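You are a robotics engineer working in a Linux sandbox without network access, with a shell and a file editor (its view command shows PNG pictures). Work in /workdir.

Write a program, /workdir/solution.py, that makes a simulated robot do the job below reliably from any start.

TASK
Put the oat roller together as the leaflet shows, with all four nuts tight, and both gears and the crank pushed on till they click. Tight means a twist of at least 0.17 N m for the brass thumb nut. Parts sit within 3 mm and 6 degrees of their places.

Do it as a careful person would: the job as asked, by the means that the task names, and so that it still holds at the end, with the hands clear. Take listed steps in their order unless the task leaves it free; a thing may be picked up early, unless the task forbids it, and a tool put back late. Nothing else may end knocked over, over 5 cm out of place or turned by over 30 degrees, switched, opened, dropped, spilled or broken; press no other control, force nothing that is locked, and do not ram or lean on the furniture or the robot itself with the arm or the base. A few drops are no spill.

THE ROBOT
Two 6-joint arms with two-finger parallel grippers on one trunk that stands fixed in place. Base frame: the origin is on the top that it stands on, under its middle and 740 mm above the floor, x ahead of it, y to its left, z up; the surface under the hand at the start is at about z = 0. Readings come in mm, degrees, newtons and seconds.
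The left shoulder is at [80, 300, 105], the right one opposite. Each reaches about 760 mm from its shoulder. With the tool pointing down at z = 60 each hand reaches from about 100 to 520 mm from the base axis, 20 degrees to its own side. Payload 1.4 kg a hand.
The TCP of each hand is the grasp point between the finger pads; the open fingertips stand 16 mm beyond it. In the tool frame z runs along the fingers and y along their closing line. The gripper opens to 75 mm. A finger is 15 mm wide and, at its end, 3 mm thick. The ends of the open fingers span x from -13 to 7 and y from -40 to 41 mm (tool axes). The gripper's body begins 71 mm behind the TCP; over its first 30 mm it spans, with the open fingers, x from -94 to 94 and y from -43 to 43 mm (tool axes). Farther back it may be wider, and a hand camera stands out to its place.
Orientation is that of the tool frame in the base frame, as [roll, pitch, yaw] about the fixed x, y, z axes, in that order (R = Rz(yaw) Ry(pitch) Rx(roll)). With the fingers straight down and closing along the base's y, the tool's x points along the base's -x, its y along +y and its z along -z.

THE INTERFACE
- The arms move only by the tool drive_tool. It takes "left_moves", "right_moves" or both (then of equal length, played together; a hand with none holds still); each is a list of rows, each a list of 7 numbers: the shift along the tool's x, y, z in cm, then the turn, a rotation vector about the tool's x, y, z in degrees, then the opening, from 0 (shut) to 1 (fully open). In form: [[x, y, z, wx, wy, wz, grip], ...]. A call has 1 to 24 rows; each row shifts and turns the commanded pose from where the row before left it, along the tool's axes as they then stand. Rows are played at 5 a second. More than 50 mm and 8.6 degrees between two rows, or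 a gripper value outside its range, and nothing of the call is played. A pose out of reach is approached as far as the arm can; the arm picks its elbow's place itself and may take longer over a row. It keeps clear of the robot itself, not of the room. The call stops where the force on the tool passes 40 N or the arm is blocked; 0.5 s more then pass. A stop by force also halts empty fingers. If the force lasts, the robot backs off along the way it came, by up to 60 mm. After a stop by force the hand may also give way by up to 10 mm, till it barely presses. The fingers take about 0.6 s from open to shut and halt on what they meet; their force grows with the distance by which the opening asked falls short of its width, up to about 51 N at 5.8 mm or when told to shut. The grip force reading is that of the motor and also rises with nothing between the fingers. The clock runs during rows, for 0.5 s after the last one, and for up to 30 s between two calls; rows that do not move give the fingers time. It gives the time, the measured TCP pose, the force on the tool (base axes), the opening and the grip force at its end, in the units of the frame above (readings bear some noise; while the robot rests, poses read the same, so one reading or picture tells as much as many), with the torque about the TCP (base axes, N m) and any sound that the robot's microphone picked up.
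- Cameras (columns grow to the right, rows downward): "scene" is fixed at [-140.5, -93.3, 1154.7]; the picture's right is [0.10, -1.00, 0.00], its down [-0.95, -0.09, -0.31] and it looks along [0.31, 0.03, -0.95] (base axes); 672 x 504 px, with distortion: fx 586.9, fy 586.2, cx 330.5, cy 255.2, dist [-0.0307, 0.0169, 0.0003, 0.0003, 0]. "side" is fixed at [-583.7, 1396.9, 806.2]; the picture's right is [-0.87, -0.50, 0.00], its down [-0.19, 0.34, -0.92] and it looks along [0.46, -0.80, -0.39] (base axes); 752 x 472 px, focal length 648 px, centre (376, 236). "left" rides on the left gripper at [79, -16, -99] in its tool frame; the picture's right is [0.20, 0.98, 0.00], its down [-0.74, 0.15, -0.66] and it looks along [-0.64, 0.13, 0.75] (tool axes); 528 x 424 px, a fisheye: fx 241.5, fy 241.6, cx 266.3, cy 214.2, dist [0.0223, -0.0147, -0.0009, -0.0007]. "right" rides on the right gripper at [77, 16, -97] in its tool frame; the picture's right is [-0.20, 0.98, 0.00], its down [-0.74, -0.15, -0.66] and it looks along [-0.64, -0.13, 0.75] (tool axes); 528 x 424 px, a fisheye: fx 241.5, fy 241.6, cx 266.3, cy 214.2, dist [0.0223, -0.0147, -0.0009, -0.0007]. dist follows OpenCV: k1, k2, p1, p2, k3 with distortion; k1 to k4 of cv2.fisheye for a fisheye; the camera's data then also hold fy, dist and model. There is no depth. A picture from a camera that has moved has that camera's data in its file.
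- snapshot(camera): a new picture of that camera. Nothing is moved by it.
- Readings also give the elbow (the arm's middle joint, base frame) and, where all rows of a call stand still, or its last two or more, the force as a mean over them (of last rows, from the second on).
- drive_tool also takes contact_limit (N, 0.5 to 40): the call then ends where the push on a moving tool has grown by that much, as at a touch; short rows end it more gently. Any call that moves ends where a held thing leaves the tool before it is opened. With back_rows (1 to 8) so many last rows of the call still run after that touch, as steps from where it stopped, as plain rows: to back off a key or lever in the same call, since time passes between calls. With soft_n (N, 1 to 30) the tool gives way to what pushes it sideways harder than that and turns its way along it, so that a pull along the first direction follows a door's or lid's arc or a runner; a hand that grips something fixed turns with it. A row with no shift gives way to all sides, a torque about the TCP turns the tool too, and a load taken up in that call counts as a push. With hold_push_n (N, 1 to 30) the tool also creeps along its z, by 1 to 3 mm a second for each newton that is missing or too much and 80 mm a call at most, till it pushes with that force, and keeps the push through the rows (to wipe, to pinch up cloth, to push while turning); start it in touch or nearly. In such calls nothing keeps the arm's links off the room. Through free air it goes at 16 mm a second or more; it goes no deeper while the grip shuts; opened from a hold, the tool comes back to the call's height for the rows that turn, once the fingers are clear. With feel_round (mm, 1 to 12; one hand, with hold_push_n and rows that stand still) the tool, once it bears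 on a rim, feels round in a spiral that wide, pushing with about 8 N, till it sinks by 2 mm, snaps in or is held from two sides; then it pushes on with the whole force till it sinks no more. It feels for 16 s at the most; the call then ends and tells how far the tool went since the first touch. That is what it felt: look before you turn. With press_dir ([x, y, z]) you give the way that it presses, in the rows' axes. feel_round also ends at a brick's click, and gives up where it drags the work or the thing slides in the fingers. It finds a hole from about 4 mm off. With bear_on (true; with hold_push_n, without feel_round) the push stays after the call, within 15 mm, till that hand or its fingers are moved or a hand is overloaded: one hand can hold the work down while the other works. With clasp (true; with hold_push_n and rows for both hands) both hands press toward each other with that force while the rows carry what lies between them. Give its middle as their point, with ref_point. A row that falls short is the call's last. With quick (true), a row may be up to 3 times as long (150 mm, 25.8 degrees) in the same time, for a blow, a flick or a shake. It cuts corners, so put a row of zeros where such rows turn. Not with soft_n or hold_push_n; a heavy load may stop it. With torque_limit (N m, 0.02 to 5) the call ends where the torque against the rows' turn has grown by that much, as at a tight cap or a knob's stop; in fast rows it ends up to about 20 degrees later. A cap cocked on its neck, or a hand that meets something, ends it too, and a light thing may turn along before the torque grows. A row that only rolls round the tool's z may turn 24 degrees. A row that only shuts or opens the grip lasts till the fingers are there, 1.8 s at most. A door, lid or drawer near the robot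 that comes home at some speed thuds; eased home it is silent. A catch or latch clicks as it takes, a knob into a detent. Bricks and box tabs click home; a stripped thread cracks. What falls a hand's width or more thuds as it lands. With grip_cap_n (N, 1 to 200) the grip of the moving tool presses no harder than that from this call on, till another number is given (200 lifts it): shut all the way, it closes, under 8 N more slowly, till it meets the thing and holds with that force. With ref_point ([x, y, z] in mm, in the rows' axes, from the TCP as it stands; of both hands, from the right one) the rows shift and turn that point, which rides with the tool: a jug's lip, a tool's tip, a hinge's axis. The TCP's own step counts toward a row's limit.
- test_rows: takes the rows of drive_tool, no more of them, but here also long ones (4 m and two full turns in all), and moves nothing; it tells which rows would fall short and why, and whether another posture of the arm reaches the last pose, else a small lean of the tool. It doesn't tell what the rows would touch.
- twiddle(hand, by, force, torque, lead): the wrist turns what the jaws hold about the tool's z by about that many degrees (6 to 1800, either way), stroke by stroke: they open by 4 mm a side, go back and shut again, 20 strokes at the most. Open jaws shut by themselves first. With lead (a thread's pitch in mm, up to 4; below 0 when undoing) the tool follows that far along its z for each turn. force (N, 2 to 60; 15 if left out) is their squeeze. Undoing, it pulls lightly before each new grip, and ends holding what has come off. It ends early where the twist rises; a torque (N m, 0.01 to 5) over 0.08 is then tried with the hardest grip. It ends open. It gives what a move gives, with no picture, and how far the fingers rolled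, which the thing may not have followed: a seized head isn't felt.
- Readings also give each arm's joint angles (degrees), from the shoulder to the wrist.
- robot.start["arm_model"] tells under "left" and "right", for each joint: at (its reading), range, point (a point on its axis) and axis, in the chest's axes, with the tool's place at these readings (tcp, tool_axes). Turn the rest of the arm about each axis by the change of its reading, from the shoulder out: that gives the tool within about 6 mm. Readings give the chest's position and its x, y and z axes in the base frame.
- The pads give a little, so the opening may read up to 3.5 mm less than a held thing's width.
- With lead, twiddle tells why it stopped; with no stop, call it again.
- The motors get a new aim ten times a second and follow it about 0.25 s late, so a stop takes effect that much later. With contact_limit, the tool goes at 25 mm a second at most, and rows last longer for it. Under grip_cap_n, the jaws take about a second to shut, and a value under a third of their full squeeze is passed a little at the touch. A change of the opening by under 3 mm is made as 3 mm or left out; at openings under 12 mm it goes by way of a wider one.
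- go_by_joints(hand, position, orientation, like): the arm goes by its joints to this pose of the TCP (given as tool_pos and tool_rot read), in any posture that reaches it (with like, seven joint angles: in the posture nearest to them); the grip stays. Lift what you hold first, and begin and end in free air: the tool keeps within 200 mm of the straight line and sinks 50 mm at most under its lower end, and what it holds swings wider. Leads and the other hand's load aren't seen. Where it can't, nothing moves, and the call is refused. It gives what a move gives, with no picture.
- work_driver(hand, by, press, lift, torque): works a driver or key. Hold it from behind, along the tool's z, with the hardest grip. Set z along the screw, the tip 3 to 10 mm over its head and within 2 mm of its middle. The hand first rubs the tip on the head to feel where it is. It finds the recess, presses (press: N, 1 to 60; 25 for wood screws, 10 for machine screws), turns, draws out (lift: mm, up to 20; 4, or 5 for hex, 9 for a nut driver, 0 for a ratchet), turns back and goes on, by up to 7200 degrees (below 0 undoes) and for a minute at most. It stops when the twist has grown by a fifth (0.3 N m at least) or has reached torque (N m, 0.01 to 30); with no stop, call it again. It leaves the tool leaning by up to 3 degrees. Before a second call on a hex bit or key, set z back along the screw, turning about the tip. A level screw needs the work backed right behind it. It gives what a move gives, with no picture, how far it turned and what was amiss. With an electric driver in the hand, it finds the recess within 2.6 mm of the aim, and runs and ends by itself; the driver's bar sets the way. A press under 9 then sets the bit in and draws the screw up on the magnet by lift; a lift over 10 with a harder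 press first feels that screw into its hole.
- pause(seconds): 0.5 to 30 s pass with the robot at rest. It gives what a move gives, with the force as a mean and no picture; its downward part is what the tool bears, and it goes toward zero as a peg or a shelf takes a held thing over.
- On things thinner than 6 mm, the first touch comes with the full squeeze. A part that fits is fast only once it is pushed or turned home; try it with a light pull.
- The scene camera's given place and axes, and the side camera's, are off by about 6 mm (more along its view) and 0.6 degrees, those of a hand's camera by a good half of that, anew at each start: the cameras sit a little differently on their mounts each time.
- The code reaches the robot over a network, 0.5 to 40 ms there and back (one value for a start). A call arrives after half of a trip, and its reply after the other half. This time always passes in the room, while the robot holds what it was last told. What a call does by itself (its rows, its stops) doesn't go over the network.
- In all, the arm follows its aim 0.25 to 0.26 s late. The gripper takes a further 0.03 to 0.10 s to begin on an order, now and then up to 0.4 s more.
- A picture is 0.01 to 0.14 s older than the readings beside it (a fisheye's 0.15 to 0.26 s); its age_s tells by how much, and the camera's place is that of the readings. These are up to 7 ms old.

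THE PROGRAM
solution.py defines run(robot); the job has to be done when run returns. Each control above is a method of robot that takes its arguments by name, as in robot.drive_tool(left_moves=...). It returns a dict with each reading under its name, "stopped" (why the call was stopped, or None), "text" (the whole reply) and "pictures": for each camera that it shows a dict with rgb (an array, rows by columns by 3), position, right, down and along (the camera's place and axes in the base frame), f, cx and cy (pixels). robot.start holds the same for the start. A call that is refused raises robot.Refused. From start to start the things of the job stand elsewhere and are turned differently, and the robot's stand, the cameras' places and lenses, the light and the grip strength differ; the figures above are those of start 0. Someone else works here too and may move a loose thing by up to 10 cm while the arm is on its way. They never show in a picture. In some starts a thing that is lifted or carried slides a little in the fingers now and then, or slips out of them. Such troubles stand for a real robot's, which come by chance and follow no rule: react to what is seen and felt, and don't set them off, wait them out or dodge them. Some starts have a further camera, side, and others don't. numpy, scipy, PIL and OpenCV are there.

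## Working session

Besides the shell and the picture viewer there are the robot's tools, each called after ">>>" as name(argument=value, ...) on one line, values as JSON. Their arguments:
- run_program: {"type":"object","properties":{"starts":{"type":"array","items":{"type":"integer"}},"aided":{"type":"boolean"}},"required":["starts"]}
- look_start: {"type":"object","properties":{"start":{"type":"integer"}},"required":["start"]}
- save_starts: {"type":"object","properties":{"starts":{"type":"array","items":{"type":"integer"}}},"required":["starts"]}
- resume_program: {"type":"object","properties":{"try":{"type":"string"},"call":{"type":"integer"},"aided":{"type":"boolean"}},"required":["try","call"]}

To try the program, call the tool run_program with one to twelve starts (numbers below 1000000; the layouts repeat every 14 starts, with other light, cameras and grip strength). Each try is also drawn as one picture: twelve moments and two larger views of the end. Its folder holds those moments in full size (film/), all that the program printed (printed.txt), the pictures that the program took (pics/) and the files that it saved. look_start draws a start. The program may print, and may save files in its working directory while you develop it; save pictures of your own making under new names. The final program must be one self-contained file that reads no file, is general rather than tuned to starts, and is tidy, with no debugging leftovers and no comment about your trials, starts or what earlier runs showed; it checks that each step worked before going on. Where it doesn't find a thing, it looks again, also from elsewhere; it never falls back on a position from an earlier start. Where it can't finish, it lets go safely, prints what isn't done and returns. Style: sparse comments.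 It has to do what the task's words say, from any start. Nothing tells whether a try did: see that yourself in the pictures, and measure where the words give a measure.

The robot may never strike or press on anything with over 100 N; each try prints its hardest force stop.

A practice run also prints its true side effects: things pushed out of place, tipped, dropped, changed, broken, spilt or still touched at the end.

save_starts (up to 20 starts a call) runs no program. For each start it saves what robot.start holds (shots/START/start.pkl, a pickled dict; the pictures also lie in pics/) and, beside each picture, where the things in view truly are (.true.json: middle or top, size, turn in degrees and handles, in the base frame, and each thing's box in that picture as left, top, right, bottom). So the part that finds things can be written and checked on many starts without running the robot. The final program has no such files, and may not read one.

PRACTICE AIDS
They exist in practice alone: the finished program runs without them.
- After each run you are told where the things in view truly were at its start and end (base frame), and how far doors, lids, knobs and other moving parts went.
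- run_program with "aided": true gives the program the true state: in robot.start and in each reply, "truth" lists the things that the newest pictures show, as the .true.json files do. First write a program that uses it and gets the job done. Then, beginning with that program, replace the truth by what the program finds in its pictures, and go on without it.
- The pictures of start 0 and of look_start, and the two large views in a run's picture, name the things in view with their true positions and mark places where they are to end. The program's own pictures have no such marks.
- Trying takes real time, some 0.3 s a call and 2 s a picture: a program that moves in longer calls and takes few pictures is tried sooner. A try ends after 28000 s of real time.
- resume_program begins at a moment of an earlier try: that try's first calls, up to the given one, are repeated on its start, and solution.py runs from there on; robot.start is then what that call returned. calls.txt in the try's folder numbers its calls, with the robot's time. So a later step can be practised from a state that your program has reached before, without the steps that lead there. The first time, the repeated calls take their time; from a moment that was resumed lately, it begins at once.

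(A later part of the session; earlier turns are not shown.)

```bash
cd /workdir && cat src/h_marm.py src/i_a_scout.py
```

```text
# ---------------------------------------------------------------- moving an arm

UP = np.array([0.0, 0.0, 1.0])
STIFFNESS = np.array([300, 440, 400, 11, 14.5, 11]) * np.pi / 180


class Trouble(Exception):
    """A step did not work; it may be tried again."""


class Arm(ArmModel):
    """`aim` is the commanded pose as far as it is known, `target` the readings it should lead to."""

    def __init__(self, robot, world, side):
        super().__init__(world, side)
        self.robot, self.clicked, self.hold, self.place = robot, False, None, None
        self.read(robot.start)
        self.target, self.aim, self.grip = self.q, self.chain.forward(self.q), self.opening
        self.push = None

    def read(self, reply):
        R = Rotation.from_euler('xyz', reply[self.side + '_tool_rot'], degrees=True).as_matrix()
        self.q = self.chain.inverse(pose(R, reply[self.side + '_tool_pos']))[0]
        self.opening, self.squeeze = reply[self.side + '_opening'], reply[self.side + '_finger_force']
        self.force = np.array(reply.get(self.side + '_mean force', reply[self.side + '_force']), float)
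        self.torque = np.array(reply[self.side + '_wrist_torque'], float)
        self.stopped = reply.get('stopped')
        self.clicked |= any(sound in line for line in reply.get('text', '').split('\n') if 'heard' in line for sound in ('snap', 'click'))
        self.note(reply)  #D

    @property
    def held(self):
        return next((t for t in self.world.things if t.parent is self), None)

    def give(self, q, push=None):
        """How far the soft joints must be aimed beyond q to carry the load and put a (point, force) on it."""
        loads = [push] if push else []
        if self.held and self.load:
            loads.append((apply(self.held.rel, self.held.shape.middle), self.load * UP))
        return sum((self.chain.effort(q, *load) for load in loads), np.zeros(np.shape(q))) / STIFFNESS

    def resync(self):
        self.target, self.push = self.q, None
        self.aim = self.chain.forward(self.q + self.give(self.q))

    def play(self, aims, grips, **options):
        rows, stride = [], 3 if options.get('quick') else 1
        for B, grip in zip(aims, grips):
            d, a = gap(self.aim, B)
            count, A = int(max(d / 48, a / 8.3) / stride) + 1, self.aim
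            for k in range(count):
                C = blend(A, B, (k + 1) / count)
                step, self.aim = twist_of(inv(self.aim) @ C), C
                rows.append([*map(float, step[3:] / 10), *map(float, np.degrees(step[:3])), min(grip, 75) / 75])
        self.grip = grips[-1]
        calls = -(-len(rows) // 24)
        for k in range(calls):
            part = rows[k * len(rows) // calls:(k + 1) * len(rows) // calls]
            reply = self.robot.drive_tool(**{self.side + '_moves': part}, **options)
            self.read(reply)
            if self.held and self.load and self.opening < max(self.hold.width - 6, 0.8):
                self.lose()
            if self.stopped or 'out of reach' in reply['text']:
                self.stopped = self.stopped or 'out of reach'
                self.resync()
                return False
        return True

    def lose(self):
        thing, self.load = self.held, 0.0
        self.world.put_on_table(thing, moved(thing.pose, -thing.middle[2] * UP), 30, 30)
        thing.lost = True
        self.resync()
        raise Trouble('the %s slipped out of the fingers' % thing.kind)

    def follow(self, way, pace=35, trust=0.5, push=None, grip=None, rest=2, **options):
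        """Goes through joint waypoints; in free air, `trust` of the remaining error is learnt."""
        way = [self.target, *way]
        Q = np.vstack([np.linspace(a, b, int(np.abs(a - b).max()) + 2) for a, b in zip(way, way[1:])])
        share = np.linspace(0, 1, len(Q))[:, None]
        Q = Q + share * self.give(Q, push) + (1 - share) * self.give(Q, self.push)
        T = self.chain.forward(Q)
        turns = np.degrees(np.linalg.norm(log_rot(np.swapaxes(T[:-1, :3, :3], 1, 2) @ T[1:, :3, :3]), axis=1))
        time = np.cumsum(np.r_[0, np.maximum(np.linalg.norm(np.diff(T[:, :3, 3], axis=0), axis=1) / pace,
                                             turns / (20 if options.get('quick') else min(7.5, pace / 2))) + 1e-9])
        count = int(time[-1] + 1 + 1.2 * (time[-1] > 1))
        speed = np.minimum(np.minimum(np.arange(count), np.arange(count)[::-1]) + 1, 2.0)
        at = np.cumsum(speed) / speed.sum() * time[-1]
        aims = self.chain.forward(np.stack([np.interp(at, time, joint) for joint in Q.T], -1))
        aims = [*aims, *[aims[-1]] * rest]
        self.target, self.push = way[-1], push
        if not self.play(aims, [self.grip if grip is None else grip] * len(aims), **options):
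            return False
        self.aim = blend(self.aim, self.chain.forward(self.q + self.give(self.q, push)), trust)
        return True

    def line(self, T, pace=12, **options):
        A = self.tool_at(self.target)
        count = int(max(gap(A, T)) / 5) + 1
        Q, margin = self.joints_for(np.array([blend(A, T, (k + 1) / count) for k in range(count)]))
        if margin.min() < -3:
            raise Trouble('a pose is out of reach')
        return self.follow(np.clip(Q, Q_LOW - 1, Q_HIGH + 1), pace, **options)

    def retreat(self, distance=36):
        """Draws the hand back along its fingers, as far as the joints allow."""
        ways = [self.pose @ shift(z=-distance * k) for k in (1, 0.8, 0.6)] + [moved(self.pose, distance * k * UP) for k in (0.7, 0.4)]
        for T in ways:
            if self.joints_for(T)[1] > -2.5:
                return self.line(T, 8)

    def settle(self, T, point, free=UP, within=0.35):
        """Brings a point of the tool frame to where T has it; along `free` a larger error is let pass."""
        for _ in range(5):
            error = apply(self.pose, point) - apply(T, point)
            if np.linalg.norm(error - 0.65 * free * (error @ free)) < within and gap(self.pose, T)[1] < 0.5:
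                break
            self.line(T, trust=0.6)
        log('settle', np.round(error, 2))  #D

    def travel(self, q, grip=None):
        self.grip = max(self.grip, grip or 0)
        way = Room(self).route(self.target, q)
        if way is None:
            raise Trouble('no clear way for the %s arm' % self.side)
        if not self.follow(way[1:], 32 if self.held else 42, grip=grip):
            raise Trouble('the %s arm was stopped on its way: %s' % (self.side, self.stopped))

    def fingers(self, opening, **options):
        return self.play([self.aim] * 2, [opening] * 2, **options)

    def picture(self):
        self.forget_play(np.exp(-np.abs(self.q - self.seen_at).max() / 15))
        self.seen_at = self.q
        return self.robot.snapshot(camera=self.side)['pictures'][self.side]

    def look(self, view=None):
        self.view = view or View(self.picture())
        before = self.camera  #D
        for _ in range(1 if self.settled else 2):
            tracks = self.world.observe(self, self.view, None, self.held is None and self.opening > 12)
            self.looks += sum(t.quality > 0.5 for t in tracks) > 2
        self.drawn(tracks, before)  #D


# ---------------------------------------------------------------- keeping track of things

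PARKED = (-20, 70, 80, 90, 0)
LOOKOUTS = (((-15, 75, 82, 60, 110), (5, 60, -50)), ((15, 45, 82, 60, 110), (35, -20)), ((-15, 75, 82, 120, -110), (110, 50, -10)))


def flat_axes(thing):
    return pose(thing.pose[:3, :3].T, thing.shape.middle)


class Scout:
    def __init__(self, robot):
        self.robot, self.world = robot, World()
        self.arms = [Arm(robot, self.world, side) for side in ('left', 'right')]
        self.scene = FixedEye(self.world, robot.start['pictures']['scene'])
        self.base, self.table, self.tried, self.reserved = self.world.of('base')[0], None, None, []

    def loose(self, *kinds):
        """The parts that still lie about, of some kinds or of all."""
        return [t for t in self.world.of(*(kinds or SEATS)) if t.parent is None and not t.lost]

    def park(self, arm, avoid=None):
        """Puts an arm up out of the way, and clear of the spheres `avoid`."""
        parked, room = np.abs(arm.target[1:] - PARKED).max() < 2, Room(arm)

        def space(yaw):
            C, r = arm_balls(arm, np.r_[yaw, PARKED])
            if room.ball_gaps(np.r_[yaw, PARKED][None]).min() < 15:
                return -np.inf
            return 0 if avoid is None else min((cdist(C, avoid[0]) - r[:, None] - avoid[1])[5:].min(), 70)

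        yaw = max([arm.target[0]] * int(parked) + [-15, -40, 10, -65, 35, -90], key=space)
        if not parked or yaw != arm.target[0]:
            arm.travel(np.r_[yaw, PARKED])

    def go(self, arm, q, grip=None):
        for other in self.arms:
            if other is not arm:
                self.park(other, arm_balls(arm, q))
        arm.travel(q, grip)

    def shoot(self, eye):
        if eye is self.scene:
            shot = Shot(self.world, eye, self.robot.snapshot(camera='scene')['pictures']['scene'])
            self.world.observe(eye, shot.view)
            scene_log(self, shot)  #D
        else:
            shot = Shot(self.world, eye, eye.picture())
            eye.look(shot.view)
        return shot

    def find(self, things, shots, area, least=0.66):
        for thing in things:
            thing.lost = True
        Chart(self.world, [shot for shot in shots if shot.eye.settled], area).find(things, least)
        log('find', *['%s %s' % (t.kind, '--' if t.lost else '%s %d %.2f' % (np.round(t.pose[:2, 3]), yaw_of(t.pose), t.sure)) for t in things])  #D
        return not any(thing.lost for thing in things)

    def survey(self):
        shots = [] if self.scene.settled else [Shot(self.world, self.scene, self.robot.start['pictures']['scene'])]
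        for arm in self.arms:
            arm.follow([np.r_[arm.q[0], PARKED[:4], arm.q[5]], np.r_[-45, PARKED]], 42)
        shots.append(self.shoot(self.scene))
        self.scene.settled = True
        self.find(self.world.things, shots, EVERYWHERE, 0.88)
        for thing in self.world.known:
            self.world.tie(thing, self.scene)
        self.search(self.world.things, shots)
        corners = [apply(t.pose, t.shape.hull) for t in self.world.things] + [FOOT_PLATES, [(-48, 0, 0)]]
        self.table = ConvexHull(np.vstack(corners)[:, :2]).equations
        for thing in self.world.of(*TWO_WAYS):
            if thing.sure < 0.2:
                self.refind(thing, shots)

    def search(self, things, shots):
        """Looks over the whole table, from more and more places, until these things are found."""
        for posture, yaws in LOOKOUTS:
            for arm, yaw in product(self.arms, yaws):
                q = np.r_[yaw, posture]
                if Room(arm, alone=True).ball_gaps(q[None]).min() > 15:
                    self.go(arm, q, 75)
                    shots.append(self.shoot(arm))
            if self.find(things, shots, EVERYWHERE):
                return
        raise Trouble('not found: ' + ', '.join(thing.kind for thing in things if thing.lost))

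    def vantage(self, spot, distance, shun=None):
        """Brings a hand's camera to where it sees a spot well, from another side than `shun`; returns the arm."""
        views = (rz(np.arange(0, 360, 30.0))[:, None] @ ry(np.arange(12, 70, 14.0)) @ rx(180)).reshape(-1, 4, 4)
        views = (views[:, None] @ rz(np.arange(0, 360, 45.0))).reshape(-1, 4, 4)
        cost = 4 * (1 + views[:, 2, 2]) + (0 if shun is None else 4 * np.maximum(views[:, :3, 2] @ unit(spot - shun) - 0.6, 0))
        found = []
        for arm in self.arms:
            G = shift(*spot) @ views @ shift(z=-distance) @ rx(-15) @ inv(arm.mount)
            Q = arm.joints_for(G, False)[0]
            total, i = Room(arm, alone=True).best(G[:, None], cost + np.abs(Q - arm.q).sum(1) / 300 + 9 * (G[:, 2, 3] < 105), 110, 200)
            if i is not None:
                found.append((total, arm, Q[i]))
        if not found:
            raise Trouble('a place cannot be looked at')
        _, arm, q = min(found, key=lambda f: f[0])
        self.go(arm, q, 75)
        return arm

    def refind(self, thing, shots=()):
        """Looks for a thing round its last place, and then everywhere."""
        spot, shun, shots = thing.middle, None, list(shots)
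        things = [thing, *self.world.of(*ROLLERS)] if thing.kind == 'cradle' else [thing]
        area = spot[:2] - 240, spot[:2] + 240
        if not shots:
            shots.append(self.shoot(self.scene))
            self.find(things, shots, area, 0.8)
        for _ in range(2):
            arm = self.vantage(spot if thing.lost else thing.middle, 300 if thing.lost else 230, shun)
            shun, thing.lost = arm.camera[:3, 3], True
            shots.append(self.shoot(arm))
            if self.find(things, shots, area) and thing.sure > 0.15:
                return
        if thing.lost:
            self.search(things, shots)

    def review(self):
        """Finds anew what is lost, or no longer shows where it was."""
        view, gone = self.shoot(self.scene).view, [t for t in self.world.things if t.lost]
        for thing in self.loose() + [self.base]:
            if thing.match is not None:
                gone += [thing] * (thing.match < min(0.3, thing.shown - 0.2))
                thing.shown = thing.match
        for thing in gone:
            log('GONE', thing.kind, thing.lost, thing.match, np.round(thing.middle))  #D
            if any(t.parent is thing for t in self.world.things):
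                self.world.widen(self.scene, view, thing, [spread((0, 0, k / 3), (k, k, 0)) for k in (6, 15, 40)], flat_axes(thing))
            else:
                self.refind(thing)

    def sight(self, arm, thing):
        arm.look()
        free = thing.kind not in ROUND
        self.world.widen(arm, arm.view, thing, [spread((0, 0, free * k / 1.5), (k, k, 0)) for k in (4, 11)], flat_axes(thing))
        if (thing.match or 0) < 0.38:
            thing.lost = not any(t.parent is thing for t in self.world.things)
            raise Trouble('the %s is not where it was' % thing.kind)
```

```bash
cd /workdir && cat src/i_job.py
```

```text
# ---------------------------------------------------------------- carrying things

TIP = np.array([0.0, 0.0, 15.5])


class Place:
    """Where a thing is to go: it comes in against `out` and first meets its seat `entry` before the goal.

    It is let go `short` of the goal, leaning by `lean`; `play` is how far from the goal it may come to rest."""

    def __init__(self, goal, entry=0.0, play=None, out=UP, lean=(0, 0, 0), short=0.0, turns=None, push=0.0):
        self.goal, self.entry, self.play, self.out = goal, entry, play, np.array(out, float)
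        self.lean, self.short, self.turns, self.push = np.array(lean, float), short, turns, push

    def on(self, T):
        return Place(T @ self.goal, self.entry, self.play, T[:3, :3] @ self.out, T[:3, :3] @ self.lean, self.short, self.turns, self.push)

    def left(self, T):
        return (T[:3, 3] - self.goal[:3, 3]) @ self.out

    def at(self, distance, goal=None):
        return moved(self.goal if goal is None else goal, self.out * distance)

    def goals(self, kind):
        return self.goal @ (symmetries(kind) if self.turns is None else self.turns)

    def paths(self, G):
        free = self.at(self.short, G)
        return np.stack([free, self.at(self.entry / 2, G), free @ shift(z=-18), free @ shift(z=-36), self.at(self.entry + 16, G)], -3)


def shaft_seat(y, x, end, rest, **more):
    return Place(shift(x, y, SHAFT_Z) @ rest, end - x, spread(0.6, (0.5, 0.5, 0.5)), (1, 0, 0), **more)


SEATS = {
    'frame': [Place(shift(STUD_X, 0, PLATE), STUD_TOP - PLATE, spread((0.1, 0.1, 0.8), (0.8, 0.6, 0.1)), lean=(2, 0, 0)).on(rz(a))
              for a in (0, 180)],
    'box': [Place(shift(0, 0.3, PLATE), FRAME_TOP - PLATE, spread((0.1, 0.1, 1), (1, 1, 0.1)), lean=(0, 2, 0), short=5.5)],
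    'fluted roller': [Place(shift(0, -ROLLER_Y, SHAFT_Z), 21, spread((0.1, 0.2, 0.5), (0.7, 0.5, 0.2)))],
    'black roller': [Place(shift(0, ROLLER_Y, SHAFT_Z), 21, spread((0.1, 0.2, 0.5), (0.7, 0.5, 0.2)))],
    'bar': [Place(shift(a * STUD_X, 0, FRAME_TOP), STUD_TOP - FRAME_TOP, spread((0.2, 0.2, 0.7), (0.5, 0.5, 0.1)),
                  lean=(0.7 * a, 0, 0), short=5.5) for a in (-1, 1)],
    'nut': [Place(shift(*at, BAR_TOP), STUD_TOP - BAR_TOP, spread(0.3, (0.2, 0.2, 0.2)), short=6) for at in STUDS],
    'white gear': [shaft_seat(ROLLER_Y, 48, 60, ry(90), push=16)],
    'brass gear': [shaft_seat(-ROLLER_Y, 48, 74, ry(90), push=16)],
    'crank': [shaft_seat(-ROLLER_Y, 61, 74, np.eye(4), turns=rx(np.arange(-105, 106, 15.0)))],
    'hopper': [Place(shift(0, 0, BAR_TOP), 11, spread((0.2, 0.2, 1), (0.8, 0.8, 0.2)))],
    'lid': [Place(shift(0, 0, BAR_TOP + 70), 6, spread((0.2, 0.2, 1.5), (1.2, 1.2, 0.2)))]}


def pick_paths(G):
    return np.stack([G, G @ shift(z=-18), G @ shift(z=-42), moved(G, 22 * UP)], -3)


def slant(paths):
    """A cost for a tilted closing line; infinite where the hand would dip into the table."""
    low = apply(paths[:, 0], hand_shape(20, 1.0).hull)[..., 2].min(-1)
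    return np.where(low > -4, 0.6 * paths[:, 0, 2, 1] ** 2, np.inf)


def wrench(room, poses, force):
    """A cost for what a push with the fingertips asks of the soft wrist."""
    arm = room.arm
    torque = np.abs(arm.chain.effort(arm.joints_for(poses, False)[0], TIP, force)[..., 3:]).max(-1)
    return np.where(torque < 3 + room.slack / 5, torque ** 2 / 2, np.inf)


def touches(spot, out, toward, azimuths, leans, opening=0):
    """Tool poses whose foremost fingertip corner touches a spot on a face that looks along `out`."""
    side = unit(np.cross(toward, out))
    frame = pose(np.array([np.cross(side, -out), side, -out]).T, spot)
    G = frame @ rz(np.array(azimuths, float))[:, None, None] @ ry(np.array(leans, float))[:, None] @ rz(np.arange(0, 360, 15.0))
    G, tips = G.reshape(-1, 4, 4), hand_shape(opening).hull
    tips = apply(G, tips[tips[:, 2] > 15]) - spot
    weight = np.exp(-(tips @ out))[..., None]
    contact = (tips * weight).sum(1) / weight.sum(1)
    return moved(G, -contact + (contact @ out - (tips @ out).min(1))[:, None] * out)


class Choices:
    """What each grip would cost one arm at one end of a carry; the exact cost is worked out on demand."""

    def __init__(self, room, grips, paths, spares, costs=0.0):
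        self.room, self.grips, self.paths, self.spares, self.known = room, grips, paths, spares, {}
        self.costs = costs + slant(paths.reshape(-1, *paths.shape[2:])).reshape(paths.shape[:2])
        self.bound = (self.costs + strain(room.arm, paths, room.slack).max(-1)).min(1)

    def exact(self, i):
        """Cost, index of the path, and the room to leave beside each finger."""
        if i not in self.known:
            for k, spare in enumerate(self.spares):
                cost, j = self.room.best(self.paths[i], self.costs[i], self.grips[i].opening(spare))
                self.known[i] = cost + k, j, spare
                if j is not None:
                    break
        return self.known[i]

    def some(self, count):
        """The cheaper of the ways that work."""
        order = [i for i in np.argsort(self.bound + [g.cost for g in self.grips]) if self.bound[i] < np.inf]
        return list(islice((Way(self, i) for i in order if self.exact(i)[0] < np.inf), count))


class Way:
    """How one arm uses one grip at one end of a carry."""

    def __init__(self, choices, i):
        self.arm, self.grip = choices.room.arm, choices.grips[i]
        cost, self.index, self.spare = choices.exact(i)
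        self.cost, self.path, self.swept = cost + self.grip.cost, choices.paths[i][self.index], np.zeros((0, 4))

    @property
    def zone(self):
        """Spheres round the room that it needs."""
        arm, hand = self.arm, hand_shape(round(self.grip.opening(self.spare)), self.arm.chain.sign).balls
        C, r = arm_balls(arm, arm.joints_for(self.path[0], False)[0], False)
        return np.vstack([np.c_[C, r], self.swept, *[placed(T, hand) for T in self.path]])


def placed(T, balls):
    return np.c_[apply(T, balls[:, :3]), balls[:, 3]]


def by_cost(ways):
    return sorted(ways, key=lambda way: way.cost)


def pick_choices(room, kind, T, grips):
    tools = np.array([g.tool for g in grips])[:, None]
    return Choices(room, grips, pick_paths(T @ symmetries(kind) @ tools), (6, 3))


def place_choices(room, kind, place, grips):
    goals = place.goals(kind)
    G = goals @ np.array([g.tool for g in grips])[:, None]
    costs = wrench(room, G, -place.push * place.out) if place.push else 0.0
    return Choices(room, grips, place.paths(G), (3.5, 2), costs + 2 * (place.turns is not None) * (1 - goals[:, 2, 2]))


def cheapest(first, second):
    """The way to pick whose grip serves both ends of a carry best, in a list that is empty if there is none."""
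    own = np.array([g.cost for g in first.grips])
    bound, found = own + first.bound + second.bound, []
    for i in np.argsort(bound):
        least = found[0].cost if found else np.inf
        if bound[i] >= least - 0.3:
            break
        cost = own[i] + second.exact(i)[0]
        if cost + first.bound[i] < least and cost + first.exact(i)[0] < least:
            found = [Way(first, i)]
            found[0].cost += second.exact(i)[0]
    return found


class Hands(Scout):
    """Picking up and putting down."""

    def grasp(self, thing, way):
        arm, grip, turn = way.arm, way.grip, symmetries(thing.kind)[way.index]
        tool, centre, self.tried = turn @ grip.tool, apply(turn, grip.centre), grip
        log('PICK', thing.kind, arm.side, np.round(thing.pose[:3, 3]), 'tool z', np.round((thing.pose @ tool)[:3, 2], 2), 'x', np.round((thing.pose @ tool)[:3, 0], 2), 'centre', grip.centre, 'cost', round(grip.cost, 2), round(way.cost, 2), way.spare)  #D
        self.go(arm, arm.joints_for(thing.pose @ tool @ shift(z=-42))[0], grip.opening(way.spare))
        self.world.loosen(thing, spread((0, 0, thing.kind not in ROUND), (1, 1, 0)), flat_axes(thing))
        self.sight(arm, thing)
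        arm.line(thing.pose @ tool @ shift(z=-18))
        self.sight(arm, thing)
        arm.line(thing.pose @ tool, 8)
        arm.settle(thing.pose @ tool, apply(inv(tool), centre), within=0.6)
        arm.hold = Grip(tool, centre, grip.width, grip.cost)

    def pick(self, thing, way):
        self.grasp(thing, way)
        arm, grip, tool, centre = way.arm, way.grip, way.arm.hold.tool, way.arm.hold.centre
        if thing.pose[2, 3] < 30:
            thing.stood = thing.pose
        self.world.hand_over(thing, arm)
        arm.fingers(0)
        log('closed', arm.opening, 'for', grip.width, 'rel', np.round(twist_of(inv(tool) @ inv(thing.rel)) * [57.3, 57.3, 57.3, 1, 1, 1], 1))  #D
        if not max(grip.width - 4.5, 0.8) < arm.opening < grip.width + 2.5:
            self.let_go(arm, max(grip.opening(way.spare), arm.opening + 6), None)
            thing.lost = True
            raise Trouble('the grip on the %s failed' % thing.kind)
        axes = pose(tool[:3, :3], centre)
        self.world.loosen(thing, spread((1.5, 0.5, 1.5), (0.4, 1.5, 0.4)), axes)
        self.world.pin(thing, inv(tool), spread((0.5, 20, 0.5), (20, 0.2, 20)), axes)
        arm.load = WEIGHT.get(thing.kind, 0.3)
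        arm.line(moved(arm.pose, 22 * UP), 8, rest=2)
        self.check_hold(arm, 1.0)

    def check_hold(self, arm, slip):
        """Sees how the held thing lies in the fingers now; True if it has slid."""
        thing, sd = arm.held, spread((0.4, 1.5, 0.8), (1, 0.1, 1))
        before, axes = thing.rel, pose(inv(thing.rel)[:3, :3], arm.hold.centre)
        self.world.loosen(thing, slip * sd, axes)
        arm.look()
        self.world.widen(arm, arm.view, thing, (4 * sd, 8 * sd), axes)
        log('in hand', np.round(twist_of(inv(arm.hold.tool) @ inv(thing.rel)) * [57.3, 57.3, 57.3, 1, 1, 1], 1), thing.match, 'F', arm.force, arm.torque)  #D
        return max(gap(before @ axes, thing.rel @ axes)) > 3.5

    def let_go(self, arm, opening, parent):
        thing = arm.held
        self.world.hand_over(thing, parent)
        arm.load, arm.push, arm.target = 0.0, None, arm.q
        arm.play([arm.chain.forward(arm.q)] * 3, [arm.grip, opening, opening])
        self.world.loosen(thing, spread(0.7, 0.7))
        arm.retreat()

    def carry(self, arm, place):
        """Brings the held thing to just before its place; returns the goal chosen and the room beside the fingers."""
        thing, arm.place = arm.held, place
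        for _ in range(3):
            grip = Grip(inv(thing.rel), arm.hold.centre, arm.hold.width, 0)
            cost, j, spare = place_choices(Room(arm, alone=True, slack=2.5), thing.kind, place, [grip]).exact(0)
            if j is None:
                raise Trouble('the %s cannot be put in place as it is held' % thing.kind)
            turn = inv(place.goal) @ place.goals(thing.kind)[j]
            log('CARRY', thing.kind, round(cost, 1), 'tool z', np.round((place.goal @ turn @ grip.tool)[:3, 2], 2))  #D
            self.go(arm, arm.joints_for(place.at(place.entry + 16) @ turn @ grip.tool)[0])
            if not self.check_hold(arm, 1.5):
                break
        return turn, spare

    def set_down(self, arm, T):
        thing, place = arm.held, Place(T, 8 * (arm.held.kind in ROLLERS))
        turn, spare = self.carry(arm, place)
        arm.line(place.at(5) @ turn @ inv(thing.rel))
        arm.line(place.at(-1.5) @ turn @ inv(thing.rel), 3, trust=0)
        self.let_go(arm, arm.hold.opening(spare), None)
        self.world.put_on_table(thing, T if thing.kind in ROLLERS else T @ turn, 2, 3)
        self.sight(arm, thing)

    def insert(self, arm, locate):
        """Feeds the held thing a little way into the place that `locate` gives from what is known."""
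        thing = arm.held
        turn, spare = self.carry(arm, locate())
        for offset in ((0, 0), (0, 0), (1, 0), (-1, 0), (0, 1), (0, -1), (1.5, 1.2), (-1.5, -1.2), (1.5, -1.2), (-1.5, 1.2)):
            for _ in range(2):
                place = locate()
                T = place.at(place.entry + 3) @ turn @ inv(thing.rel)
                arm.line(T, 6)
                self.check_hold(arm, 0.3)
                place = locate()
                if gap(T @ thing.rel, place.at(place.entry + 3) @ turn)[0] < 1.5:
                    break
            T = moved(place.at(place.entry + 2.5), place.goal[:3, :2] @ offset if thing.kind != 'crank' else place.goal[:3, 1:3] @ offset)
            T = T @ turn @ inv(thing.rel)
            arm.line(T)
            arm.settle(T, thing.rel[:3, 3], place.out)
            before, depth = arm.force, min(5.0, place.entry - place.short - 1.5 * bool(place.short))
            arm.line(moved(T, -place.out * (2.5 + depth)), 1.5, trust=0, rest=2)
            left = place.left(thing.pose)
            log('bite', offset, 'left', round(left, 1), 'of', place.entry, 'F', arm.force - before, arm.torque, 'off', self.off(thing, place, turn))  #D
            if left < place.entry - depth + 1.9 and (arm.force - before) @ place.out < 5:
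                return turn, spare
            arm.line(T, 3, trust=0)
        raise Trouble('the %s does not go in' % thing.kind)

    def slide(self, arm, place, turn, end, lean=0.0):
        """Slides the held thing on until it is `end` from its goal, freeing it where it catches; True if it got there."""
        thing, left = arm.held, None
        side = unit(np.cross(place.out, (0.1, 1, 0.1)))
        for k in range(7):
            wander = lean + 1.2 * min(k, 1) * rotvec(2.4 * k * place.out) @ side
            tool = moved(place.goal, wander) @ turn @ inv(thing.rel)
            if k:
                arm.line(place.at(min(left + 2.5, place.entry - 2), tool), 3, trust=0)
            arm.line(place.at(end - 1.5, tool), 5, trust=0, contact_limit=6 + k)
            if k % 3 == 2:
                self.check_hold(arm, 0.7)
            left = place.left(thing.pose)
            log('slide', k, 'F', arm.force, arm.torque, 'off', self.off(thing, place, turn), arm.stopped)  #D
            if left < end + 1.6:
                return True
        return False

    def off(self, thing, place, turn):  #D
        return np.round(twist_of(inv(place.goal @ turn) @ thing.pose) * [57.3, 57.3, 57.3, 1, 1, 1], 1)  #D

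    def press(self, thing, place, spots, forces, opening=0):
        """Presses a thing on toward its place with the fingertips, at one of some spots (in its frame), till it clicks."""
        found = []
        for arm, spot in product(self.arms, spots):
            G = touches(apply(thing.pose, spot), place.out, (0.1, 0.3, 1), range(0, 360, 30), (0, 12, 24, 36, 48), opening)
            room, paths = Room(arm, alone=True), np.stack([moved(G, d * place.out) for d in (3, 14, 30)], 1)
            cost, i = room.best(paths, wrench(room, G, -min(forces[-1], 18) * place.out) + 3 * (1 + G[:, :3, 2] @ place.out), opening, 200)
            if i is not None:
                found.append((cost, arm, inv(thing.pose) @ G[i]))
        if not found:
            raise Trouble('the %s cannot be pressed home' % thing.kind)
        _, arm, tool = min(found, key=lambda f: f[0])
        log('PRESS', thing.kind, arm.side, _, np.round((thing.pose @ tool)[:3, 2], 2), place.left(thing.pose))  #D
        self.go(arm, arm.joints_for(place.at(30, thing.pose @ tool))[0], opening)
        arm.look()
        arm.line(place.at(3, thing.pose @ tool))
        T = place.at(-place.left(thing.pose), thing.pose @ tool)
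        self.push(arm, T, TIP, place.out, forces)
        arm.line(place.at(30, T))
        return arm

    def push(self, arm, T, point, out, forces):
        arm.clicked = False
        for force in forces:
            went = arm.line(T, 3, trust=0, push=(point, -force * out), rest=3)
            log('push', force, 'F', round(arm.force @ out, 1), arm.force, arm.torque, 'off', apply(arm.pose, point) - apply(T, point), round(gap(arm.pose, T)[1], 1), arm.clicked)  #D
            if arm.clicked or not went:
                break
        arm.line(T, 3, trust=0)
```

```bash
cd /workdir && cat src/l_job.py src/z_dev.py
```

```text
# ---------------------------------------------------------------- the job

CARRIERS = {'fluted roller': 'frame', 'black roller': 'frame', 'white gear': 'black roller', 'brass gear': 'fluted roller',
            'crank': 'fluted roller', 'hopper': 'bar', 'lid': 'hopper'}
CLICKING = ('white gear', 'brass gear', 'crank')
RING = rz(np.arange(0, 360, 60.0))[:, :3, 0]
PRESS_SPOTS = {'frame': [(0, -30, 82), (0, 0, 82), (0, 30, 82)], 'bar': [(0, -26, 9.8), (0, 26, 9.8)],
               'white gear': 9 * RING + (0, 0, 12), 'brass gear': 10 * RING + (0, 0, 12), 'crank': [(17, 0, 0), (17, 0, -5)]}
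NUT_TRAVEL = 1960


class Job(Hauler):
    def anchor(self, kind):
        """The kit's frame as it is given by the parts that a kind of part sits on."""
        carriers = self.world.of(CARRIERS.get(kind))
        if not carriers:
            return self.base.pose
        own = [(-40, 0, 0), (40, 0, 0)] if len(carriers) == 1 else [(0, 0, 0)]
        due, found = (np.vstack([apply(T, own) for T in poses]) for poses in zip(*[(t.seat.goal, t.rel) for t in carriers]))
        angle = np.angle(complex(*(found[1] - found[0])[:2]) / complex(*(due[1] - due[0])[:2]), True)
        return self.base.pose @ shift(*found.mean(0)) @ rz(angle) @ shift(*-due.mean(0))

    def fetch(self, kind, seats):
        """Gets a part into a hand that can put it in one of the seats: (arm, seat)."""
        relays = 0
        for _ in range(10):
            self.review()
            things, places = self.loose(kind), [seat.on(self.anchor(kind)) for seat in seats]
            direct = self.carry_ways(things, places)
            takers = self.place_ways(things[0], places)
            log('FETCH', kind, [round(w.cost, 1) for w in direct[:3]], [round(w.cost, 1) for w in takers[:3]])  #D
            if kind in ROLLERS and not direct:
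                if not self.make_way(lambda skip: self.carry_ways(things, places, skip), things):
                    if not self.make_way(lambda skip: self.place_ways(things[0], places, skip), things):
                        break
            elif not takers and not direct:
                if not self.make_way(lambda skip: self.place_ways(things[0], places, skip), ()):
                    break
            else:
                thing = direct[0].thing if direct else min(things, key=lambda t: np.linalg.norm(t.middle - self.base.middle))
                if not direct or (takers and not relays and kind not in ROLLERS and direct[0].cost > takers[0].cost + 3.5):
                    givers, relays = self.lay_hold(thing), relays + 1
                    if not direct and self.carry_ways([thing], places) or self.relay(thing, givers, takers):
                        continue
                    if not direct:
                        self.put_aside(thing, [(*thing.middle[:2], 60)])
                        continue
                self.pick(direct[0].thing, direct[0])
                return direct[0].arm, seats[direct[0].place]
        raise Trouble('the %s cannot be brought to its place' % kind)

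    def mount(self, kind):
        taken = [t.seat.goal[:3, 3] for t in self.world.of(kind) if t.seat]
        arm, seat = self.fetch(kind, [s for s in SEATS[kind] if not any(np.allclose(s.goal[:3, 3], p) for p in taken)])
        thing = arm.held
        turn, spare = self.insert(arm, lambda: seat.on(self.anchor(kind)))
        place = seat.on(self.anchor(kind))
        if kind in ('frame', 'box'):
            self.slide(arm, place, turn, place.short + 4)
            arm.line(moved(place.at(place.short + 2), place.lean) @ turn @ inv(thing.rel), 3, trust=0)
        arm.clicked = False
        if kind in CLICKING:
            self.slide(arm, place, turn, 3)
            if place.push and not arm.clicked:
                self.push(arm, place.goal @ turn @ inv(thing.rel), thing.rel[:3, 3], place.out, (6, 12, 18, 24, 30))
        elif not self.slide(arm, place, turn, place.short, place.lean) and place.left(thing.pose) > place.short + 6:
            raise Trouble('the %s sticks on its way in' % kind)
        thing.seat, thing.clicked = copy(seat), arm.clicked
        thing.seat.goal = seat.goal @ turn
        self.let_go(arm, arm.hold.opening(spare), self.base)
        return thing, arm

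    def misfit(self, thing, arm=None):
        """Looks how a part sits: how far it is from home along its way in, across it, and by what angle; None if it does not show."""
        seat, about = thing.seat, shift(*thing.shape.middle)
        self.world.loosen(self.base, spread((0, 0, 0.3), (0.5, 0.5, 0)))
        for _ in range(2):
            arm = arm or self.vantage(thing.middle, 170)
            if thing.kind == 'crank':
                self.find_swing(arm, thing)
            else:
                self.world.loosen(thing, spread((0, 1, 1) if thing.kind in ROLLERS else (1, 1, thing.kind not in ROUND), 1.2), about)
                arm.look()
            self.world.widen(arm, arm.view, thing, [spread((0, k, k) if thing.kind in ROLLERS else (k, k, 0), k) for k in (2.5, 6)], about)
            if (thing.match or 0) > 0.38:
                place, axis = seat.on(self.anchor(thing.kind)), int(np.abs(seat.out @ seat.goal[:3, :3]).argmax())
                left, axis = place.left(thing.pose), 0 if thing.kind in ROLLERS else axis
                tilt = np.degrees(np.arccos(min(place.goal[:3, axis] @ thing.pose[:3, axis], 1)))
                aside, angle = gap(place.at(left), thing.pose)
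                log('MISFIT', thing.kind, round(thing.match, 2), np.round([left, aside, tilt, angle], 1), self.off(thing, place, np.eye(4)))  #D
                return left, aside, tilt if thing.kind in ROUND + ROLLERS + CLICKING else angle
            log('MISFIT', thing.kind, thing.match)  #D
            arm = None
        return None

    def find_swing(self, arm, crank):
        """Finds at what angle the crank hangs on its shaft."""
        view, rel, trials = View(arm.picture()), crank.rel, []
        hanging = shift(*rel[:3, 3])
        for T in (rel, hanging, blend(rel, hanging, 0.5), rel):
            saved, P = self.world.keep(), self.world.P.copy()
            T = max(trials, key=lambda trial: trial[0])[1] if len(trials) == 3 else T
            self.world.put(crank, T, self.base, spread((8, 1.5, 1.5), (2, 0.5, 0.5)))
            arm.look(view)
            trials.append((crank.match or 0, T))
            if len(trials) < 4:
                self.world.P = P
                self.world.correct(saved, np.zeros(len(P)))

    def finish(self, thing, arm):
        """Checks that a part is home, and presses or screws it home or takes it up again if it is not."""
        kind, seat = thing.kind, thing.seat
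        for tries in range(4):
            misfit = self.misfit(thing, arm)
            if misfit is None:
                if self.has_fallen(thing):
                    break
                misfit = 0, 0, 0
            left, aside, angle = misfit
            if kind == 'nut' and aside < 4:
                if thing.clicked and left < 2.2:
                    return
                arm = self.screw(thing, arm)
            elif left < 2 and aside < 2.8 and angle < 5 and (thing.clicked or kind not in CLICKING or tries > 1):
                return
            elif kind in PRESS_SPOTS and aside < 5:
                spots = np.array(PRESS_SPOTS[kind], float)
                heights = apply(thing.rel, spots) @ seat.out
                forces = (8, 16, 24, 32, 40, 48) if kind in CLICKING else (5, 10 + 5 * tries)
                arm = self.press(thing, seat.on(self.anchor(kind)), spots[heights > heights.max() - 1.2], forces, 14 * (kind in ROUND))
                thing.clicked |= arm.clicked
                self.world.put(thing, moved(thing.rel, -left / 2 * seat.out), self.base, spread(0.5, 0.5 + abs(left) / 2 * np.abs(seat.out @ thing.rel[:3, :3])))
            else:
                self.world.hand_over(thing, None)
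                thing.seat = None
                break
        raise Trouble('the %s does not sit right' % kind)

    def has_fallen(self, thing):
        """Whether a part that does not show in its seat lies on the table instead."""
        rel, spot = thing.rel, self.base.middle[:2]
        if self.find([thing], [self.shoot(self.scene)], (spot - 260, spot + 260), 0.8):
            thing.seat = None
            return True
        self.world.put(thing, rel, self.base, spread(1, 1))
        return False

    def sweep(self, arm, nut):
        """The longest clear arc of tool poses round a nut, in the tightening direction, with its worth."""
        room, found = Room(arm, (nut,), alone=True), [(-9, None)]
        axis = shift(*nut.pose[:2, 3], self.base.pose[2, 3] + BAR_TOP + 12.5)
        for lean in (-45, -35, -25, -15, 0):
            G = axis @ rz(-np.arange(0, 360, 10.0)) @ DOWN @ ry(lean) @ shift(z=-10)
            Q, margin = arm.joints_for(G, False)
            clear = [m > 5 and room.crowding(T[None], 34) < 1 for T, m in zip(G, margin)]
            for i in np.flatnonzero(clear):
                arc = [i]
                for k in np.arange(i + 1, i + 19) % 36:
                    if not clear[k] or np.abs(Q[k] - Q[arc[-1]]).max() > 22:
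                        break
                    arc.append(k)
                arc = arc[:len(arc) - 1 + len(arc) % 2]
                found.append((len(arc) + min(margin[arc].min(), 20) / 20 + lean / 100, G[arc]))
        return max(found, key=lambda f: f[0])

    def run_down(self, arm, nut, arc):
        """Spins a nut with quick, light strokes to just short of its seat."""
        aims = list(arm.chain.forward(arm.joints_for(arc[::2])[0]))
        for _ in range(50):
            count = min(len(aims), int((NUT_TRAVEL - nut.turned) / 20) + 1)
            if count < 3:
                break
            here = int(np.argmin([gap(arm.aim, A)[1] for A in aims]))
            back = [arm.aim] + aims[here::-1][1:] + aims[:1]
            done = arm.play(back + aims[:count], [34] * len(back) + [20] * count, quick=True)
            nut.turned += 20 * (count - 1 if done else np.argmin([gap(arm.aim, A)[1] for A in aims]))
            log('stroke', nut.turned, arm.stopped, round(self.twist(arm, nut), 2), arm.opening, arm.squeeze, arm.force)  #D
        arm.resync()

    def twist(self, arm, nut):
        return arm.torque[2] + np.cross(arm.pose[:3, 3] - nut.pose[:3, 3], arm.force)[2] / 1000

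    def tighten(self, arm, nut, arc):
        """Turns a nut on with the hardest grip until it resists well beyond the twist asked for."""
        Q = arm.joints_for(arc)[0]
        for _ in range(2500 // (10 * len(arc))):
            here = int(np.abs(Q - arm.q).sum(1).argmin())
            arm.fingers(34)
            arm.follow(Q[here::-1], trust=0, rest=1, quick=True)
            arm.fingers(0)
            if not 19 < arm.opening < 26:
                raise Trouble('the grip on a nut failed')
            arm.follow(Q[1:], trust=0, rest=0, torque_limit=0.22)
            log('tighten', arm.stopped, self.twist(arm, nut), arm.opening, arm.force, int(np.abs(Q - arm.q).sum(1).argmin()))  #D
            if arm.stopped or self.twist(arm, nut) > 0.18:
                T = arm.pose
                for extra in (4, 9, 14):
                    arm.line(shift(*nut.pose[:3, 3]) @ rz(-extra) @ shift(*-nut.pose[:3, 3]) @ T, trust=0, rest=0)
                    log('  more', extra, self.twist(arm, nut), arm.opening, arm.force)  #D
                    if self.twist(arm, nut) > 0.35:
                        return True
        return False

    def screw(self, nut, near):
        self.world.pin(nut, nut.seat.at(nut.seat.left(nut.rel)), nut.seat.play)
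        _, arc, arm = max(((*self.sweep(a, nut), a) for a in self.arms), key=lambda f: f[0] + 2 * (f[2] is near))
        if arc is None or len(arc) < 5:
            raise Trouble('a nut cannot be turned')
        log('ARC', arm.side, len(arc), arc[0][:3, 2])  #D
        start = int(np.argmin([gap(arm.pose, G)[1] for G in arc[::2]])) * 2
        self.go(arm, arm.joints_for(arc[start] @ shift(z=-30))[0], 34)
        arm.look()
        arc = moved(arc, apply(self.base.pose, nut.seat.goal[:3, 3]) + 12.5 * UP - apply(arc[0], (0, 0, 10)))
        arm.line(arc[start])
        arm.settle(arc[start], (0, 0, 10), within=0.6)
        self.run_down(arm, nut, arc)
        self.world.put(nut, nut.seat.at(0.5), self.base, spread((0.2, 0.2, 0.01), (0.2, 0.2, 2)))
        nut.clicked = self.tighten(arm, nut, arc)
        arm.resync()
        arm.fingers(34)
        arm.retreat()
        return arm

    def roller_order(self):
        others = [t for t in self.loose() if t.kind not in ROLLERS]

        def cost(order):
            (a, b), places = (self.world.of(kind) for kind in order), [SEATS[kind][0].on(self.anchor(kind)) for kind in order]
            ways = self.carry_ways(a, places[:1], others), self.carry_ways(b, places[1:], others + a, [(a[0].shape, places[0].goal)])
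            log('ORDER', order, [w and round(w[0].cost, 1) for w in ways])  #D
            return sum(found[0].cost if found else 50 for found in ways)

        return min((ROLLERS, ROLLERS[::-1]), key=cost)

    def fit(self, kind):
        """Fits one more part of a kind."""
        thing, arm = next(((t, None) for t in self.world.of(kind) if t.seat and not t.done), None) or self.mount(kind)
        self.finish(thing, arm)
        if kind != 'crank':
            self.world.pin(thing, inv(self.base.pose) @ self.anchor(kind) @ thing.seat.goal, thing.seat.play)
        thing.done, self.tried = True, None
        show_truth(self, kind)  #D

    def persist(self, step, *arguments):
        for tries_left in range(5, -1, -1):
            try:
                return step(*arguments)
            except Exception as trouble:
                self.free_hands(trouble)
                if not tries_left:
                    raise

    def free_hands(self, trouble):
        for _ in range(3):
            with suppress(Exception):
                return self.recover(trouble)
        for arm in self.arms:
            if arm.held:
                self.abandon(arm)

    def abandon(self, arm):
        """Lowers the held thing until it meets something, and lets go."""
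        thing = arm.held
        with suppress(Trouble):
            arm.line(moved(arm.pose, -outline(thing)[:, 2].min() * UP), 8, trust=0, contact_limit=5)
        self.let_go(arm, arm.hold.opening(3), None)
        thing.lost = True

    def assemble(self):
        self.persist(self.survey)
        self.persist(self.bring_base)
        for kinds in (('frame', 'box'), None, ('bar', 'nut', *CLICKING, 'hopper', 'lid')):
            for kind in kinds or self.roller_order():
                for _ in range(COUNT[kind]):
                    self.persist(self.fit, kind)


import pickle, time, os, traceback
np.set_printoptions(suppress=True, linewidth=250, precision=2, legacy='1.25')
LOG = None
T0 = time.time()


def log(*a):
    global LOG
    LOG = LOG or open('log.txt', 'w')
    print('%d %.0f' % (Counter.n, time.time() - T0), *a, file=LOG, flush=True)


class Counter:
    n, pics, truth = 0, 0, {}

    def __init__(self, robot):
        self.robot, self.start, self.Refused = robot, robot.start, robot.Refused

    def __getattr__(self, name):
        def call(**kw):
            r = getattr(self.robot, name)(**kw)
            Counter.n += 1
            Counter.last = {**getattr(Counter, 'last', {}), 'truth': None, **r}
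            return r
        return call


def note(self, reply):
    odd = [l for l in reply.get('text', '').split('\n') if l and not l.startswith(('left_', 'right_', 'chest', 'clock', 'picture', 'stops so far')) and 'joints allow' not in l]
    if odd and 'pictures' in reply and not reply['pictures']: log('   !', odd)


def drawn(self, tracks, before):
    log('  look', self.side, 'pic%d' % Counter.n, np.round(gap(before, self.camera), 1), ' '.join('%s%.0f' % (getattr(t.thing, 'kind', 'F')[:3], t.quality * 100) for t in tracks))
    os.makedirs('ov', exist_ok=True)
    im = cv2.resize((255 * (self.view.rgb[..., ::-1] / 255) ** 0.7).astype(np.uint8), None, fx=2, fy=2, interpolation=cv2.INTER_CUBIC)
    for t in tracks:
        for p in t.uv: im[int(np.clip(2 * p[1] + 1, 0, 847)), int(np.clip(2 * p[0] + 1, 0, 1055))] = (0, 255, 0) if t.quality > 0.38 else (0, 0, 255)
    cv2.imwrite('ov/%d.jpg' % Counter.n, im, [1, 92])


Arm.note, Arm.drawn = note, drawn


class Saver(pickle.Pickler):
    def persistent_id(self, o):
        if isinstance(o, Counter): return 'robot'
        if isinstance(o, View): return 'none'
        if isinstance(o, type) and globals().get(o.__name__) is o and o.__module__ == Job.__module__: return 'class ' + o.__name__
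        if isinstance(o, Shape): return 'shape ' + next(k for k in list(COUNT) + list(ROLLERS) if shape_of(k) is o)


class Loader(pickle.Unpickler):
    def persistent_load(self, k):
        return self.robot if k == 'robot' else None if k == 'none' else globals()[k[6:]] if k.startswith('class') else shape_of(k[6:])


def checkpoint(job, name):
    log('CHECKPOINT', name, 'call', Counter.n)
    with open('ck_%s.pkl' % name, 'wb') as f: Saver(f).dump((job, Counter.n))


def restore(path, robot):
    l = Loader(open(path, 'rb')); l.robot = robot
    job, Counter.n = l.load()
    return job


import glob, json


def scene_log(job, shot):
    log('  scene', ' '.join('%s%s' % (t.kind[:3], '--' if t.match is None else '%.0f' % (100 * t.match)) for t in job.world.known if t.kind != 'leaflet'))
    r = Counter.last
    if r.get('truth') and job.table is not None:
        errs = []
        for k, T in true_world(r['truth']):
            if k != 'cradle' and T[2, 3] < 26 and not any(gap(t.pose, T)[0] < 14 for t in job.world.of(k)):
                if np.abs(apply(inv(job.base.pose), T[:3, 3])[:2]).max() > 90: errs.append('%s %s' % (k, np.round(T[:2, 3])))
        if errs: log('  TRUTH differs', errs)


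Chart.tried = lambda *a: None


def show_truth(job, *names):
    r = job.robot.snapshot(camera='scene')
    if not r.get('truth'): return
    B = [T for k, T in true_world(r['truth']) if k == 'base']
    if not B: return log('TRUTH no base')
    B = inv(B[0])
    log('TRUTH base', inv(B)[:2, 3], round(yaw_of(inv(B))), *['%s%s%d' % (KIND[t['name']][:3], np.round(apply(B, t['centre']), 1), wrap(t['yaw'] + yaw_of(B))) for t in r['truth'] if KIND.get(t['name']) in names and np.abs(apply(B, t['centre'])[:2]).max() < 130])
```

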